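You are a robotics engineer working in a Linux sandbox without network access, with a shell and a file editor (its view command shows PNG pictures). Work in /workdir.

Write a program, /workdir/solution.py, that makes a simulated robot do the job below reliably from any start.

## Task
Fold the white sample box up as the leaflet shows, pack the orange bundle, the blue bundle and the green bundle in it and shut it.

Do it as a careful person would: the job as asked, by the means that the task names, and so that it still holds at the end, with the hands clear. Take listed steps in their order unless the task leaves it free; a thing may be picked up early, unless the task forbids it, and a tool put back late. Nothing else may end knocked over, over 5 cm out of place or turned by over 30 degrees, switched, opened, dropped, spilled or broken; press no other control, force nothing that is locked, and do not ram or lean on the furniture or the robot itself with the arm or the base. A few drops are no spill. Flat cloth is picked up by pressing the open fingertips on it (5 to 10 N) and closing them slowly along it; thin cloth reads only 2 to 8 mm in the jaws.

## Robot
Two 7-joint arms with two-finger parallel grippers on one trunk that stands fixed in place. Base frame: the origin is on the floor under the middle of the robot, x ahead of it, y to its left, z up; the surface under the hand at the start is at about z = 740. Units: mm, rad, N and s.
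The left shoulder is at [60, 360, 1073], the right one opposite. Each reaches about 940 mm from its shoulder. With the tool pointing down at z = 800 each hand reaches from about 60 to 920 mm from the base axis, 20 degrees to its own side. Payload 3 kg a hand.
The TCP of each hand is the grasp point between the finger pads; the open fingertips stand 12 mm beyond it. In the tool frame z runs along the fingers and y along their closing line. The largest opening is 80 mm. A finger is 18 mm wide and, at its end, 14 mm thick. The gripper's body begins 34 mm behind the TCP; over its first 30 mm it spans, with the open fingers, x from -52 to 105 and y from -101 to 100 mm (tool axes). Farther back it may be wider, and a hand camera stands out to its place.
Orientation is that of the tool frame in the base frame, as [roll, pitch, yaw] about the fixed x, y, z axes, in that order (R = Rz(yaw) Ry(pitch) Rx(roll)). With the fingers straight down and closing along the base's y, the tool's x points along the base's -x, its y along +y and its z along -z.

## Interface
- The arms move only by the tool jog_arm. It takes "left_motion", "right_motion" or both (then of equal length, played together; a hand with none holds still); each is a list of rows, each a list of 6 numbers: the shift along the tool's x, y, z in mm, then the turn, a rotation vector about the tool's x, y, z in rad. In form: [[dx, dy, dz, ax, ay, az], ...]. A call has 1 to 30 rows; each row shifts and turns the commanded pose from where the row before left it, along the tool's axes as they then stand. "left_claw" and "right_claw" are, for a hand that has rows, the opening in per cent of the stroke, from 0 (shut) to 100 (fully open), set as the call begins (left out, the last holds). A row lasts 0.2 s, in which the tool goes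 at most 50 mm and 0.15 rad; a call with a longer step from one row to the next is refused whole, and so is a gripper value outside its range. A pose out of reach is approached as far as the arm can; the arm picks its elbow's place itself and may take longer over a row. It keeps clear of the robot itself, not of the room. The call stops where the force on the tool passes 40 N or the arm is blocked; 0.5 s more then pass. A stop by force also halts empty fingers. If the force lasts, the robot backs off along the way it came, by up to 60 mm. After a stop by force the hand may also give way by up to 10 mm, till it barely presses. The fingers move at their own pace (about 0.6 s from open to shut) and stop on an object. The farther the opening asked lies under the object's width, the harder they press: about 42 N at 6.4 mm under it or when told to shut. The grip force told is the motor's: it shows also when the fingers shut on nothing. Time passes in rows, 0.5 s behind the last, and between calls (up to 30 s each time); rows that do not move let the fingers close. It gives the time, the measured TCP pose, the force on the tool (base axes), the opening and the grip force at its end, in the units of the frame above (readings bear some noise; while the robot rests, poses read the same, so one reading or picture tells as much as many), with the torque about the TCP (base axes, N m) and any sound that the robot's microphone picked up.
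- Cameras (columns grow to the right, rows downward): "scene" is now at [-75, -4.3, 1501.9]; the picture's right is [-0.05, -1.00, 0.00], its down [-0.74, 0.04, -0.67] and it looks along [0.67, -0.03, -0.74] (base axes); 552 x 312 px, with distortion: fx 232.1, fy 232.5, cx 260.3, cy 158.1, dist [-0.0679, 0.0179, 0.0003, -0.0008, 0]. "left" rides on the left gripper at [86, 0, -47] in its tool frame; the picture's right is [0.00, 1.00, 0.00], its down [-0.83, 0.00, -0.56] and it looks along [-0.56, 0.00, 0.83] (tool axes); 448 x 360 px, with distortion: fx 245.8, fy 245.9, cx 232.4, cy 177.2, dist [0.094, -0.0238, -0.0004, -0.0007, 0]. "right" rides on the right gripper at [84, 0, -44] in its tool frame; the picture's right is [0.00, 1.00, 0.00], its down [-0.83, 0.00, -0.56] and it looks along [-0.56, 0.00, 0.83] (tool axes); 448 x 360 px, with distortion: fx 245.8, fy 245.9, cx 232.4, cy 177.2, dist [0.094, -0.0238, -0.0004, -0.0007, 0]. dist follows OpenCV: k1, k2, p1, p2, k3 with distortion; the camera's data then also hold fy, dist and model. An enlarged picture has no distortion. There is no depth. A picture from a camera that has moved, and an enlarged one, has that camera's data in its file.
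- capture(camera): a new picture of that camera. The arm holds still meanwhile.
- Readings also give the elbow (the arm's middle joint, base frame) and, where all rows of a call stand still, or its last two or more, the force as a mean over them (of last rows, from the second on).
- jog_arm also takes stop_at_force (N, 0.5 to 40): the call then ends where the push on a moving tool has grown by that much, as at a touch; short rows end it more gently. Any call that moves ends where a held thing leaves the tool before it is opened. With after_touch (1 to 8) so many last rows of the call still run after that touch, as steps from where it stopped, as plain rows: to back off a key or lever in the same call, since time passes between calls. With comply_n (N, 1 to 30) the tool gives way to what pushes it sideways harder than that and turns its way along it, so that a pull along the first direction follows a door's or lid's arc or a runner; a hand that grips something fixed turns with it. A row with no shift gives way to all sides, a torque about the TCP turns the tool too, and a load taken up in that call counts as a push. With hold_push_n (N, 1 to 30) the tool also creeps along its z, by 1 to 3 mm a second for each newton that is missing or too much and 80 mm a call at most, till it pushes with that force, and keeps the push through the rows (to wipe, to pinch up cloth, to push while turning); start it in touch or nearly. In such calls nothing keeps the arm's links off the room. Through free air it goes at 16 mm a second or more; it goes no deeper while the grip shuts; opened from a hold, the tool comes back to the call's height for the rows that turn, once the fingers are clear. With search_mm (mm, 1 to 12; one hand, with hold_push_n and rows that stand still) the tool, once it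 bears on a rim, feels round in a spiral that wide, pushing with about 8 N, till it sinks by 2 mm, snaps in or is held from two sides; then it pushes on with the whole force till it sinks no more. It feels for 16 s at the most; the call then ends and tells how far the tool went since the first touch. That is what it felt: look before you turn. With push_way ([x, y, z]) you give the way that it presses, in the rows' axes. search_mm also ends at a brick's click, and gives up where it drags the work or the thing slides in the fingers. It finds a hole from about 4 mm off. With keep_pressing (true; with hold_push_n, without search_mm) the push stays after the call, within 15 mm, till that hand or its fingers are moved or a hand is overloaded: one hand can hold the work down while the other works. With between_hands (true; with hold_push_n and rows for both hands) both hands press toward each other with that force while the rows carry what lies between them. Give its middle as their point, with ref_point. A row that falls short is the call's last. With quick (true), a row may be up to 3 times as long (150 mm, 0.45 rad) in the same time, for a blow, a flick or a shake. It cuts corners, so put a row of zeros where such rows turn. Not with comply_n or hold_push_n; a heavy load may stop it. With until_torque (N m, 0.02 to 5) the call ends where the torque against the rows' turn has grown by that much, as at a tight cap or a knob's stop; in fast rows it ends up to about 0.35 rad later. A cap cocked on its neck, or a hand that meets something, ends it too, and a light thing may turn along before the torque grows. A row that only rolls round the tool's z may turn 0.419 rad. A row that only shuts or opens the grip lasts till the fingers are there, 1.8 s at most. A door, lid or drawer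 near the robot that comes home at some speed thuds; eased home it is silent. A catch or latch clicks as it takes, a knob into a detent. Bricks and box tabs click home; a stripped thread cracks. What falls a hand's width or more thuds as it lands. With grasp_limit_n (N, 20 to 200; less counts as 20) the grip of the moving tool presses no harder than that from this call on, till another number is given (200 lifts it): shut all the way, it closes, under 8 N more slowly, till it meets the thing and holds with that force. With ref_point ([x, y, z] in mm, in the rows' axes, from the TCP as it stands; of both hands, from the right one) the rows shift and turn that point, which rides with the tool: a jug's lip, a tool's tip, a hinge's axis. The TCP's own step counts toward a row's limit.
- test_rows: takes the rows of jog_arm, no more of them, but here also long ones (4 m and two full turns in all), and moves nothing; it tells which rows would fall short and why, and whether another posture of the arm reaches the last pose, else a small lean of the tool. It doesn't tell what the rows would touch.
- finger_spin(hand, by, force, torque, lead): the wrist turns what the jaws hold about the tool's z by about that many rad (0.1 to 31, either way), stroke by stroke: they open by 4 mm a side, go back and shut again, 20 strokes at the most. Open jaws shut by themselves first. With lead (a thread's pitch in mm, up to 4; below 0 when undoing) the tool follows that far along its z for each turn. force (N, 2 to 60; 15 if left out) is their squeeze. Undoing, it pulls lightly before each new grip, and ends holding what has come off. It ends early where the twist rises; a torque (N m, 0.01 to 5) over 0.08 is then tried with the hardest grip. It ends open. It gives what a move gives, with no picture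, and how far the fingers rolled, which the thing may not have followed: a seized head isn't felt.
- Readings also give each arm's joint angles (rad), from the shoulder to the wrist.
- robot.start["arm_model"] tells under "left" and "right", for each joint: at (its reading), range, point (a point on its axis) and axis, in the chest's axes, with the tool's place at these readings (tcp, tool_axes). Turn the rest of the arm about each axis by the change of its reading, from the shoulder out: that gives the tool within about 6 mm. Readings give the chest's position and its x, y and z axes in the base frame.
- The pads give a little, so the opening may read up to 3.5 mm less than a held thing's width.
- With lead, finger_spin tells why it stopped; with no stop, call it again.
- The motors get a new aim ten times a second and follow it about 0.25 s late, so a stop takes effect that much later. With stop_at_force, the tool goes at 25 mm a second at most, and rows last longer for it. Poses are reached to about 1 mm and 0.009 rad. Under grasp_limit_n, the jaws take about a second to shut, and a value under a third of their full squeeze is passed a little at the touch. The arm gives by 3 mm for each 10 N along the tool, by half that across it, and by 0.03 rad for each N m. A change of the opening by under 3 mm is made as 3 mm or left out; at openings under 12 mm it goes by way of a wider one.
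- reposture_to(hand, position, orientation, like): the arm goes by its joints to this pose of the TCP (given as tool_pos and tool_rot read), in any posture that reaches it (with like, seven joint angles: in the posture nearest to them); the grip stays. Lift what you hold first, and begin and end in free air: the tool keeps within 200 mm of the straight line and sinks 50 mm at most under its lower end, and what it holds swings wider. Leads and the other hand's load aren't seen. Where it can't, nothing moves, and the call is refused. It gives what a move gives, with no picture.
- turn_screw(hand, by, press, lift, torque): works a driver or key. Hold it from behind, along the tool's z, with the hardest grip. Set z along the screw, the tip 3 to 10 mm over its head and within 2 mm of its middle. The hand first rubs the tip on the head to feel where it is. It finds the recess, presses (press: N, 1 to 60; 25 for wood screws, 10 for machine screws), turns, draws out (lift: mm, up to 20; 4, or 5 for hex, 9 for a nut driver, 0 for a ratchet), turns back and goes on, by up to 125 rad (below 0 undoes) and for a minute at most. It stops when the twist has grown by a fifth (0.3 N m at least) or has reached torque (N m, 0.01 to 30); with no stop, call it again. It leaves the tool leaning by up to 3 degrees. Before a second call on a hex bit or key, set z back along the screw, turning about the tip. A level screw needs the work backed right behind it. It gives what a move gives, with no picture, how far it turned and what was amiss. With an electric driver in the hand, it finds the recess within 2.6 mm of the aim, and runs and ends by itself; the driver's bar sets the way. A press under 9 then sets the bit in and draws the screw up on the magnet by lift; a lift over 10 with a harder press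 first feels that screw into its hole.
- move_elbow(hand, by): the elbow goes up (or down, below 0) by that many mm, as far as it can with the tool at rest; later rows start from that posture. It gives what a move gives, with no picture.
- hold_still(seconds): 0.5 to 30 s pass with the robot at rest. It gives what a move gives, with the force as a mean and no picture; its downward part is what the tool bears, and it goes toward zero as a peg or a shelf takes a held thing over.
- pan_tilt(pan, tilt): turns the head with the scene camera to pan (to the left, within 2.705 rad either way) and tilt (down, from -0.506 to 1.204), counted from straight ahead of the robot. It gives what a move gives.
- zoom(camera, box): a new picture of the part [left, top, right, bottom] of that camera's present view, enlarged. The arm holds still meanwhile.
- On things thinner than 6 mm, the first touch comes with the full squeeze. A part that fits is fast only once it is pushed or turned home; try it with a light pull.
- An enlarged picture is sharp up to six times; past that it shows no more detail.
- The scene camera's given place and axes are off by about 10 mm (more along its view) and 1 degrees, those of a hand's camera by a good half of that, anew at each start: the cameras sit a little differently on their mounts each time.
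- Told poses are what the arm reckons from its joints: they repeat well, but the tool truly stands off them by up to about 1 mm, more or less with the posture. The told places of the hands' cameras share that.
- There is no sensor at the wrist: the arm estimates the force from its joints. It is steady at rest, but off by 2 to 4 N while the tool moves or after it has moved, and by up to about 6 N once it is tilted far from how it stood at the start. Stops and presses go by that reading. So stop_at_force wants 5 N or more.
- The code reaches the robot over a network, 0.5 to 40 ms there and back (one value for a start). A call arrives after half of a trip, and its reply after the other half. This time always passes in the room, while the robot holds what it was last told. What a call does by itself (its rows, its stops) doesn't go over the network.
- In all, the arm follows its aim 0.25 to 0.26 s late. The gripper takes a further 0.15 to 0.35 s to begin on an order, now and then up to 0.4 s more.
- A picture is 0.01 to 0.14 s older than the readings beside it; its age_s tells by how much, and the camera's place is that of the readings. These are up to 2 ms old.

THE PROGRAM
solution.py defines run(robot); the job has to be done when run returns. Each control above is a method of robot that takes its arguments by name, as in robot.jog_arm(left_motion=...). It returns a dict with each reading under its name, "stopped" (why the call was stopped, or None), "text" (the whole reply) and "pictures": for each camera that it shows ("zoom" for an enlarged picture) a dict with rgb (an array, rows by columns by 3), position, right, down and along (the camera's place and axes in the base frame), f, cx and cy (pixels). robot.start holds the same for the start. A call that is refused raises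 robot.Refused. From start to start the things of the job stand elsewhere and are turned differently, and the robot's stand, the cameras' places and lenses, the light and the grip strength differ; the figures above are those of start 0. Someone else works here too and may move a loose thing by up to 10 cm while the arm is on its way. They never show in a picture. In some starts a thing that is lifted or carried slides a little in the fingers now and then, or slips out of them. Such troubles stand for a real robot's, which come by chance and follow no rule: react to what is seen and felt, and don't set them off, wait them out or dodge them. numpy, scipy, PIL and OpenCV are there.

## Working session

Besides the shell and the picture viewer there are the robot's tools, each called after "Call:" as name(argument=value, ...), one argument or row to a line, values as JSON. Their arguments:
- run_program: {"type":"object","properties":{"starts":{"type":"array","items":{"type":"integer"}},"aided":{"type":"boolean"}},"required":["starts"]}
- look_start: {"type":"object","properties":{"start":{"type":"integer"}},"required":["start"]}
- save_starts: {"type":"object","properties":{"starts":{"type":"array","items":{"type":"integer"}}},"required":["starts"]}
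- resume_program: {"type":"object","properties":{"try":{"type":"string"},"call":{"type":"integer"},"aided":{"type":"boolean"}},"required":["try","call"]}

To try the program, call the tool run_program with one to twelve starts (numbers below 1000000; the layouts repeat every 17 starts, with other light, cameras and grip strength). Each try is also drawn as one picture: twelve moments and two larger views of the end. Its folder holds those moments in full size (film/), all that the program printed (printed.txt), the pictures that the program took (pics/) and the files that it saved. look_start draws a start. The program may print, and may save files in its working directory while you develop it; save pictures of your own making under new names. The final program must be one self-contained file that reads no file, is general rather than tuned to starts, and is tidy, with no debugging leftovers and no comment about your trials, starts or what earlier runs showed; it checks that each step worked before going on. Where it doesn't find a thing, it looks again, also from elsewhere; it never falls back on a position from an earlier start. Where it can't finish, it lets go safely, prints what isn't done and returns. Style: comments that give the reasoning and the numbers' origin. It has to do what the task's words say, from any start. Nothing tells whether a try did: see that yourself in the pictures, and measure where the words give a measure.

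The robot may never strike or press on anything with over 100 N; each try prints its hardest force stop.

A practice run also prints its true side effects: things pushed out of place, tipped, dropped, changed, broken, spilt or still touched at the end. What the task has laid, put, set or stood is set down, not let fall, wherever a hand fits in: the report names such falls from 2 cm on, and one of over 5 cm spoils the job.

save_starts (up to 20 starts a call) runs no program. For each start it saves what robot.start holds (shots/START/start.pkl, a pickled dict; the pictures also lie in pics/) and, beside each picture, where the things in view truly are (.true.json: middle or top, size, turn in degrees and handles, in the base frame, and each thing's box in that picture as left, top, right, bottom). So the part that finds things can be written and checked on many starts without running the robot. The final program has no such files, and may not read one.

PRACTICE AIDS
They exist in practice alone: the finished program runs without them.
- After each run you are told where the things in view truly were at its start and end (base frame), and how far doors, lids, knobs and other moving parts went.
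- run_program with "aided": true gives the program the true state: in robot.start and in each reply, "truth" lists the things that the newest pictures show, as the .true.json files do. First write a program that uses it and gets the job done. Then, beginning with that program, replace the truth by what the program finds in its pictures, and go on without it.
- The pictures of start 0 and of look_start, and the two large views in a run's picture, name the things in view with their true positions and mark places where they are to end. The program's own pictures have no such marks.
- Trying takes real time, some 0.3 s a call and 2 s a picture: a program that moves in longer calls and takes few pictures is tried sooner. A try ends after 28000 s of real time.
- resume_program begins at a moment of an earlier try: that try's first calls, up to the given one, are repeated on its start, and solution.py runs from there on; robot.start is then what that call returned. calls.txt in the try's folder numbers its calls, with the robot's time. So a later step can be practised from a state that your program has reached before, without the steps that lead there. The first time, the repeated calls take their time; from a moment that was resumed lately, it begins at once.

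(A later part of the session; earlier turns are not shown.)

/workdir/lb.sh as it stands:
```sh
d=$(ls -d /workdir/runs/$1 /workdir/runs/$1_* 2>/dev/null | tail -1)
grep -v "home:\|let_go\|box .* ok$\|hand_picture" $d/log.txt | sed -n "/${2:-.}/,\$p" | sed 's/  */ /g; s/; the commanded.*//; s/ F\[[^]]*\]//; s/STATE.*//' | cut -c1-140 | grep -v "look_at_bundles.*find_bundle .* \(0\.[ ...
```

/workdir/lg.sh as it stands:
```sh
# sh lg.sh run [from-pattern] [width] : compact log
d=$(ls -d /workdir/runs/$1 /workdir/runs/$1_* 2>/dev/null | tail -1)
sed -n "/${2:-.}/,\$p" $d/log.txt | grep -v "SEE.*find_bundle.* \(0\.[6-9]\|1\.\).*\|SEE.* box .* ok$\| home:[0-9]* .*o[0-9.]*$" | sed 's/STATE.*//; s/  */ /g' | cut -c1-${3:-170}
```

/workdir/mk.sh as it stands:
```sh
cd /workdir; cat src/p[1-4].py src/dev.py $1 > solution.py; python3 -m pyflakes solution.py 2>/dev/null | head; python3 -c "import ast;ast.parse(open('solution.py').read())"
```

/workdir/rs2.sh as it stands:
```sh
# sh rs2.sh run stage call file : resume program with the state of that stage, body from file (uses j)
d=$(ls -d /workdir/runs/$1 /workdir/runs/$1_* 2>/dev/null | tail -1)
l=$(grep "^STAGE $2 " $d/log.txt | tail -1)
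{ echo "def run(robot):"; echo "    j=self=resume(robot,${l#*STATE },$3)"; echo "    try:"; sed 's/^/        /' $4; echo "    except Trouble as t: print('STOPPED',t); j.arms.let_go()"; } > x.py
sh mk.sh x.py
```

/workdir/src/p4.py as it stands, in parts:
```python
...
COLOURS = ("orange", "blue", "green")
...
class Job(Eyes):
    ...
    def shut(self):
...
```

```bash
cd /workdir && sh lb.sh 059
```

```text
#292 t474 picture:778 capture box=(528,-10,0,0) or=(609,222,748,6,0) bl=(688,-257,748,8,0) gr=(676,309,748,-3,0) RS=90.6 LS=90.6
 way_in ('orange', 1) (0, np.float64(24.95211863450595))
#299 t481 take:1099 l d[ 0.3 -1.1 0.8] o60.8 LB=86.0 LW=95.2 BW=-0.0 LID=0.0 IW=98.0 WT=81.1
#302 t485 take:1103 l d[ 0.3 -0.6 1.2] o43.3 or=(609,221,748,6,0)
#303 t488 move_bundle:1082 l d[0.5 0. 0.8] o43.3 or=(566,94,820,-47,0) FW=89.5 RB=86.3 TK=46.1
#304 t490 move_bundle:1082 l d[ 0.2 -0.2 1. ] o70.2 box=(527,-11,0,0) or=(556,40,780,-52,17) LB=79.2
PRINT While trying to pack the orange bundle: induced 0.55
 SEE look_at_bundles:916 find_bundle orange [582.2 37.5 297.6] 0.49
 SEE look_at_bundles:919 find_bundle_astray orange [555.2 43.3 307.6 33. 13.7 10.3] fit=0.85
 way_in ('orange', 1) (48, np.float64(18.12350807105168))
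#319 t514 take:1099 l d[ 0.2 -1.2 -0.1] o60.8 RW=98.1
#322 t518 take:1103 l d[0.1 0.3 0.5] o45.2 or=(556,41,780,-52,17)
#323 t520 move_bundle:1082 l d[1.4 0.2 0.6] o45.2 or=(532,-11,820,-90,10)
 SEE bundle_near:899 find_bundle orange [527.9 -10.2 270.3] 0.45
#327 t525 descend:1040 l d[0.6 0.3 0.1] o44.9 or=(531,-11,755,-90,10)
#328 t526 move_bundle:1094 l d[0.6 0.4 0. ] o53.0 or=(532,-11,751,-90,0)
 SEE bundle_near:899 find_bundle orange [531.8 -22.5 90.3] 0.54
 way_in ('blue', -1) (0, np.float64(70.07825952422867))
#342 t541 take:1103 r d[-0.3 0.3 -0.6] o43.7 bl=(687,-255,748,8,0)
#343 t544 move_bundle:1082 r d[-1.4 -0.8 -1.5] o43.7 bl=(553,-48,819,78,0)
#344 t545 move_bundle:1082 r d[-0.9 -0.4 -1.4] o69.4 or=(529,-11,751,-89,0) bl=(568,-47,779,64,15) LB=71.7 LS=91.5
PRINT While trying to pack the blue bundle: induced 0.85
 SEE look_at_bundles:919 find_bundle_astray blue [568. -49.2 64.1 30.4 13.3 -6.9] fit=0.91
 way_in ('blue', -1) (18, np.float64(15.338678331070646))
#361 t574 take:1103 r d[1.2 0.1 0.9] o44.5 bl=(569,-48,779,64,15)
#362 t576 move_bundle:1082 r d[ 0.6 -0.4 1.3] o44.5 bl=(531,-11,822,89,7) LB=71.1
#364 t576 zoom:787 zoom bl=(531,-11,821,89,7)
 SEE bundle_near:899 find_bundle blue [529.5 -11. 89.7] 0.49
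#366 t580 descend:1040 r d[1.2 0.1 2.3] o44.5 bl=(532,-10,769,89,6) STOP stopped in row 2 (right hand): the force on the tool changed by as 
#367 t582 move_bundle:1094 r d[-0.2 0.2 -0.6] o53.4 bl=(531,-10,767,90,0)
 way_in ('green', 1) (0, np.float64(146.10552231008398))
#380 t596 take:1103 l d[ 0.2 -1.2 0.2] o43.7 gr=(676,308,748,-3,0)
#381 t598 move_bundle:1082 l d[-1.6 -0.9 0.1] o43.7 gr=(573,84,820,-64,0)
#382 t600 move_bundle:1082 l d[-0.8 -1. 0.2] o69.4 bl=(528,-11,767,91,0) gr=(578,49,782,-51,18) LB=69.9
PRINT While trying to pack the green bundle: induced 0.7
 SEE look_at_bundles:919 find_bundle_astray green [577.7 51.8 309.1 34.9 14.3 11.8] fit=0.86
 way_in ('green', 1) (54, np.float64(16.9317527465057))
#399 t628 move_bundle:1082 l d[-0.3 -0. -0.7] o45.2 gr=(530,-11,819,-90,11)
#401 t628 zoom:787 zoom gr=(530,-11,820,-90,11)
 SEE bundle_near:899 find_bundle green [525.2 -10.3 270.5] 0.51
#403 t632 descend:1040 l d[ 0. -0.2 3.7] o45.2 gr=(530,-12,787,-90,11) STOP stopped in row 2 (left hand): the force on the tool changed by a
#404 t634 move_bundle:1094 l d[ 0.2 0.2 -0.3] o53.4 gr=(529,-12,783,-90,0)
 SEE bundle_near:899 find_bundle green [528.9 -23.2 90. ] 0.52
```

```bash
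cd /workdir && tail -2 runs/059_start9/calls.txt; cat > b.py <<'E'
self.packed=list(COLOURS); self.shut()
E
sh rs2.sh 054_start9 pack 409 b.py
```

```text
408 638.7 s zoom
409 638.9 s zoom
```

Call:
resume_program(
  try="059_start9",
  call=409,
  aided=true,
)

```text
start 9: the program ran to its end; ended at 728 s after 48 calls; force stops 0; side effects: sample box on the floor; sb orange on the floor; sb blue on the floor; sb green on the floor; picture: runs/060_start9/film.png
truly, at the start (base frame, mm): white sample box middle [592.0, -16.0, 741.0], turned -81.0 degrees; orange bundle middle [609.0, 222.0, 748.0], turned 6.0 degrees; white sample box inside top [594.0, -15.0, 743.0], turned -81.0 degrees; blue bundle middle [688.0, -257.0, 748.0], turned 8.0 degrees; green bundle middle [676.0, 309.0, 748.0], turned -3.0 degrees; wire staple middle [600.0, -355.0, 757.0], turned -90.0 degrees; wire staple middle [645.0, -355.0, 757.0], turned -90.0 degrees; white sample box right side middle [615.0, -167.0, 741.0], turned to 0.0 degrees (shut 90.0, open 0.0); white sample box right front ear middle [529.0, -180.0, 741.0], turned to -0.0 degrees (shut 90.0, open 0.0); wire staple middle [690.0, -355.0, 757.0], turned -90.0 degrees; white sample box right back ear middle [702.0, -154.0, 741.0], turned to 0.0 degrees (shut 90.0, open 0.0); white sample box left side middle [569.0, 136.0, 741.0], turned to 0.0 degrees (shut 90.0, open 0.0); white sample box left front ear middle [482.0, 122.0, 741.0], turned to -0.0 degrees (shut 90.0, open 0.0); white sample box left back ear middle [655.0, 149.0, 741.0], turned to 0.0 degrees (shut 90.0, open 0.0); white sample box right lid wing middle [786.0, -129.0, 741.0], turned to 0.0 degrees (shut 90.0, open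 0.0); white sample box front wall middle [505.0, -29.0, 741.0], turned to -0.0 degrees (shut 90.0, open 0.0)
truly, at the end (base frame, mm): white sample box middle [713.0, -347.0, 2.0], turned -119.0 degrees; orange bundle middle [457.0, -219.0, 8.0], turned -74.0 degrees; white sample box inside top [714.0, -348.0, 3.0], turned -119.0 degrees; blue bundle middle [268.0, -183.0, 8.0], turned 87.0 degrees; green bundle middle [364.0, -39.0, 8.0], turned -101.0 degrees; wire staple middle [600.0, -355.0, 757.0], turned -90.0 degrees; scrap tray middle [540.0, 510.0, 752.0], turned -90.0 degrees; wire staple middle [645.0, -355.0, 757.0], turned -90.0 degrees; notched rail middle [570.0, -555.0, 753.0], turned -90.0 degrees; black thumb nut middle [650.0, 408.0, 747.0], turned -90.0 degrees; wire staple middle [690.0, -355.0, 757.0], turned -90.0 degrees; black thumb nut middle [720.0, 408.0, 747.0], turned -90.0 degrees; clamp bar middle [720.0, 465.0, 744.0], turned 0.0 degrees; black thumb nut middle [790.0, 408.0, 747.0], turned -90.0 degrees; long squeegee middle [713.0, 640.0, 768.0], turned -90.0 degrees; new rubber middle [534.0, 775.0, 744.0], turned -90.0 degrees
truly, parts that move: white sample box right side turns from 90 (shut) to 0 (open) degrees: 0 at the start, 0 to 90.6 on the way, 90.5 at the end; white sample box right front ear turns from 90 (shut) to 0 (open) degrees: -0 at the start, -0 to -0 on the way, -0 at the end; white sample box right back ear turns from 90 (shut) to 0 (open) degrees: 0 at the start, 0 to 121.5 on the way, 86.2 at the end; white sample box left side turns from 90 (shut) to 0 (open) degrees: 0 at the start, 0 to 91.5 on the way, 88.9 at the end; white sample box left front ear turns from 90 (shut) to 0 (open) degrees: -0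 at the start, -0 to -0 on the way, -0 at the end; white sample box left back ear turns from 90 (shut) to 0 (open) degrees: 0 at the start, 0 to 125.9 on the way, 85.8 at the end; white sample box right lid wing turns from 90 (shut) to 0 (open) degrees: 0 at the start, 0 to 101.2 on the way, 98 at the end; white sample box front wall turns from 90 (shut) to 0 (open) degrees: -0 at the start, -0 to 90.5 on the way, 89.5 at the end
```

```bash
cd /workdir && sh lg.sh 060 . 170 | sed 's/ \(or\|bl\|gr\)=([^)]*)//g' | head -50
```

```text
#410 t639 picture:778 capture box=(527,-11,0,0) RS=90.6 LS=91.4
STAGE shut call 410 
#412 t642 raise_lid:1457 l F[ 0 1 -2] d[ 1.1 -0.2 0. ] o32.4 r F[ 0 0 -1] d[0.3 0.6 0.5] o80.0 RW=98.1 WT=81.1 TK=46.1 IW=98.0 FW=89.5 LID=0.0 LB=69.9 RB=86.3 BW=0.0 LW=9
#413 t644 hold_down:966 l F[-1 1 8] d[ 1.7 -0.3 2.2] o32.4 LIM7:0.12
#414 t646 hold_down:968 l F[-2 3 18] d[ 1.8 -0.3 2. ] o32.4 LIM7:0.11
#416 t648 raise_lid:1461 r F[0 0 1] d[-0.2 0.7 0.6] o80.0
#417 t650 raise_lid:1462 r F[0 0 2] d[0.1 0.8 1.9] o2.7 TK=89.1
#418 t656 raise_lid:1463 r F[ 7 -4 2] d[2.3 0. 1. ] o2.7 box=(537,-12,0,19) LS=88.7 TK=21.3 WT=82.0
#419 t657 raise_lid:1463 r F[ 6 -6 2] d[ 1.2 -0.1 0.5] o2.7 box=(537,-12,-1,19) TK=19.1 WT=83.8 RW=
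#420 t658 raise_lid:1464 l F[ 0 1 -3] d[ 3. 0.9 -7.2] o32.4 box=(499,-10,-1,14) RW=98.1 TK=35.8 LB=8
#421 t662 raise_lid:1465 l F[0 2 0] d[ 0.5 -0.5 0.5] o62.4 box=(498,-10,-1,14) RB=86.4 BW=15.9 LB=86.0
#422 t665 raise_lid:1466 r F[-2 -2 -2] d[-0.5 0.9 -1. ] o3.1 box=(428,-16,0,84) TK=114.0 LID=-12.
#423 t668 tuck_in:1485 l F[ 0 1 -1] d[-0.2 -0.4 1. ] o62.4 box=(430,-16,0,85) LID=-13.7 BW=-9.6
#424 t669 tuck_in:1486 l F[0 2 0] d[0.3 0.9 0.6] o62.4
#425 t671 tuck_in:1487 r F[-4 -3 -2] d[-1.6 0.8 -1.5] o36.7 box=(427,-61,5,88) TK=55.1 LID=-18.8 BW=
#426 t672 tuck_in:1488 r F[ 0 -3 0] d[2.1 0.1 0.7] o35.9 box=(655,-301,-15,49) HEARD thud
#427 t675 tuck_in:1489 r F[-1 0 0] d[ 0.4 -0.1 -0.6] o0.0 box=(713,-347,-29,0)
#428 t678 tuck_in:1492 r F[-1 0 0] d[ 0.5 -0.2 -0.2] o0.0
#429 t679 tuck_in:1494 l F[ 0 1 -1] d[ 0.8 -0. 0.9] o62.4 r F[2 0 0] d[ 0.7 0.5 -0.3] o0.0
#430 t680 tuck_in:1494 l F[ 2 2 -1] d[0.5 0.3 0.6] o62.4 r F[ 2 -2 2] d[ 0.5 0. -0.6] o0.0
#431 t681 tuck_in:1494 l F[ 0 2 -1] d[0.2 0.1 0.9] o62.4 r F[1 0 1] d[ 0.6 -0. -0.3] o0.0
#432 t682 tuck_in:1494 l F[ 1 1 -2] d[0.3 0.6 0.6] o62.4 r F[0 0 0] d[ 0.8 0.4 -0.6] o0.0
#433 t683 tuck_in:1495 l F[ 1 1 -1] d[0.2 0.3 0.6] o62.4
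#434 t685 tuck_in:1496 r F[ 0 -1 -2] d[-0. -0.2 -0.8] o0.0
#435 t686 tuck_in:1497 l F[ 1 1 -1] d[0. 0.4 0.5] o62.4
#436 t690 tuck_in:1498 hold_still
#437 t692 tuck_in:1499 l F[ 1 0 -2] d[-0.6 1.1 0.6] o62.4
#438 t693 press_lid:1506 r F[0 0 1] d[-0.1 0.1 -0.2] o0.0
#439 t695 press_lid:1508 r F[0 1 1] d[ 0.4 -0.4 -0.6] o0.0
#440 t704 press_lid:1509 hold_still
#441 t705 press_lid:1510 r F[ 1 1 -2] d[ 0.4 0.2 -1. ] o0.0
#442 t706 press_lid:1511 r F[1 0 0] d[ 0.4 -0.5 0.6] o0.0
 SEE look_at_box box [452.8 102.7 0.1] 0.32 err [99.3 90.2 29.1] BAD
 SEE look_at_box box [452.8 204.6 360.1] 0.59 err [ 99.3 -167.9 29.1] BAD
 SEE shut:1559 fit_folds LID 89.0(-18.8) 0.23
 SEE measure:891 fit_folds BW 88.0(-5.5) TK 48.0(55.1) LW 96.0(95.2) 0.17
 SEE measure:891 fit_folds BW 88.0(-5.5) TK 56.0(55.1) LW 96.0(95.2) 0.18
#451 t716 hand_picture:795 l F[ 1 0 -1] d[0.3 0.5 0.1] o80.0
 SEE measure:891 fit_folds BW 33.0(-5.5) TK 48.0(55.1) LW 96.0(95.2) 0.10
 SEE measure:891 fit_folds BW 88.0(-5.5) TK 56.0(55.1) LW 96.0(95.2) 0.08
#454 t723 hand_picture:795 r F[2 1 0] d[-1.7 0.9 -1.5] o80.0
#455 t724 hand_picture:795 r F[-1 0 -1] d[ 0.5 -0.6 0.6] o80.0
 SEE measure:891 fit_folds BW 88.0(-5.5) TK 56.0(55.1) LW 96.0(95.2) 0.08
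 SEE measure:891 fit_folds BW 84.0(-5.5) TK 56.0(55.1) LW 96.0(95.2) 0.09
```

```bash
cd /workdir && wc -l src/*.py && cat mk.sh rs.sh rs2.sh
```

```text
   72 src/dev.py
  100 src/p1.py
  404 src/p2.py
  229 src/p3.py
  844 src/p4.py
 1649 total
cd /workdir; cat src/p[1-4].py src/dev.py $1 > solution.py; python3 -m pyflakes solution.py 2>/dev/null | head; python3 -c "import ast;ast.parse(open('solution.py').read())"
# sh rs.sh run stage [more stages..] : build a resume program, print the call number
d=$(ls -d /workdir/runs/$1 /workdir/runs/$1_* 2>/dev/null | tail -1); shift
l=$(grep "^STAGE $1 " $d/log.txt | tail -1); n=$(echo "$l" | cut -d' ' -f4)
cat > x.py <<F
def run(robot):
    j=resume(robot,${l#*STATE },$n)
    try:
        for n in "$*".split(): getattr(j,n)()
    except Trouble as t: print('STOPPED',t); j.arms.let_go()
F
sh mk.sh x.py; echo $d $n
# sh rs2.sh run stage call file : resume program with the state of that stage, body from file (uses j)
d=$(ls -d /workdir/runs/$1 /workdir/runs/$1_* 2>/dev/null | tail -1)
l=$(grep "^STAGE $2 " $d/log.txt | tail -1)
{ echo "def run(robot):"; echo "    j=self=resume(robot,${l#*STATE },$3)"; echo "    try:"; sed 's/^/        /' $4; echo "    except Trouble as t: print('STOPPED',t); j.arms.let_go()"; } > x.py
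sh mk.sh x.py
```

```bash
cd /workdir && cat src/p1.py
```

```text
"""Fold the white sample box, pack the three bundles in it and shut it.

Lengths are in mm, angles in degrees.  The box frame has its origin on the table under the
middle of the box's floor, with u toward the lid, v to the left of that and z up.  A hand is
named by the sign of its side: +1 is the left one, -1 the right one.
"""
import contextlib
import itertools
import re

import cv2
import numpy as np
from scipy.optimize import least_squares
from scipy.spatial.transform import Rotation

X, Y, Z = np.eye(3)
TABLE = 740.0


class Trouble(Exception):
    """A step did not go as it should."""


def vec(*parts):
    return np.array(parts, float)


def sin(angle):
    return np.sin(np.radians(angle))


def cos(angle):
    return np.cos(np.radians(angle))


def heading(angle):
    return vec(cos(angle), sin(angle))


def turn(axis, angle):
    return Rotation.from_rotvec(np.radians(angle) * np.asarray(axis, float)).as_matrix()


def wrap(angle, period=360):
    return (angle + period / 2) % period - period / 2


def place(pose, points):
    """Points given in the frame of a thing that lies at pose, in the base frame.

    A pose is (x, y, yaw), followed by (height, slope, roll) unless the thing lies on the table.
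    """
    points = np.asarray(points, float)
    if len(pose) > 3:
        points = points @ (turn(Y, pose[4]) @ turn(X, pose[5])).T + pose[3] * Z
    return points @ turn(Z, pose[2]).T + vec(pose[0], pose[1], TABLE)


def lying(spot, yaw, height=0, slope=0):
    return vec(spot[0], spot[1], yaw, height, slope, 0)


# ---------------------------------------------------------------- the box and the bundles

# The die-cut as measured on rectified pictures of the flat blank.  The card is 3 mm thick
# and folds about its middle layer.
HALF = 1.5
FLOOR_U, FLOOR_V = 61.4, 126.3
WALL = 53.1
EAR_U, SIDE_V, WING_V = 58.5, 179.5, 166.8
LID_U, LID_V, TUCK_U, END_U = 114.5, 122.3, 227.5, 272.7
MIDDLE = vec(50, 0, 0)
BUNDLE = vec(222, 44, 16)


def both_sides(outline):
    return outline + [(u, -v) for u, v in outline[::-1]]


# Name: (parent, a point of the crease, its axis such that a positive angle folds up, outline).
PANELS = {
    "floor": (None, None, None, both_sides([(-FLOOR_U, FLOOR_V), (FLOOR_U, FLOOR_V)])),
    "front wall": ("floor", (-FLOOR_U, 0), Y, both_sides([(-114.3, 127.5), (-FLOOR_U, 127.5)])),
    "wall top": ("front wall", (-114.3, 0), Y, both_sides([(-121.3, 123.6), (-114.3, 123.6)])),
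    "inner wall": ("wall top", (-121.3, 0), Y, both_sides(
        [(-172.4, 52.5), (-175.4, 54), (-175.4, 85.5), (-172.4, 87), (-172.4, 120.8),
         (-121.3, 123.6)])),
    "back wall": ("floor", (FLOOR_U, 0), -Y, both_sides([(FLOOR_U, FLOOR_V), (LID_U, FLOOR_V)])),
    "lid": ("back wall", (LID_U, 0), -Y, both_sides([(LID_U, LID_V), (TUCK_U, LID_V)])),
    "tuck": ("lid", (TUCK_U, 0), -Y, both_sides([(TUCK_U, 117.5), (END_U, 105.7)])),
}
for _s in (1, -1):
    PANELS["side", _s] = ("floor", (0, _s * FLOOR_V), _s * X, [
        (u, _s * v) for u, v in ((-EAR_U, FLOOR_V), (EAR_U, FLOOR_V), (EAR_U, SIDE_V), (-EAR_U, SIDE_V))])
    PANELS["wing", _s] = ("lid", (0, _s * LID_V), _s * X, [
        (u, _s * v) for u, v in ((121, LID_V), (221.7, LID_V), (203.5, WING_V), (170.5, WING_V),
                                 (151.5, 157.2), (137.5, 148), (127.5, 138.5), (122.3, 130))])
    for _e in (1, -1):
        PANELS["ear", _s, _e] = (("side", _s), (_e * EAR_U, 0), -_e * Y, [
            (_e * u, _s * v) for u, v in ((EAR_U, 129), (118.3, 129), (118.3, 167.5), (98.3, 177.5), (EAR_U, 177.5))])
```

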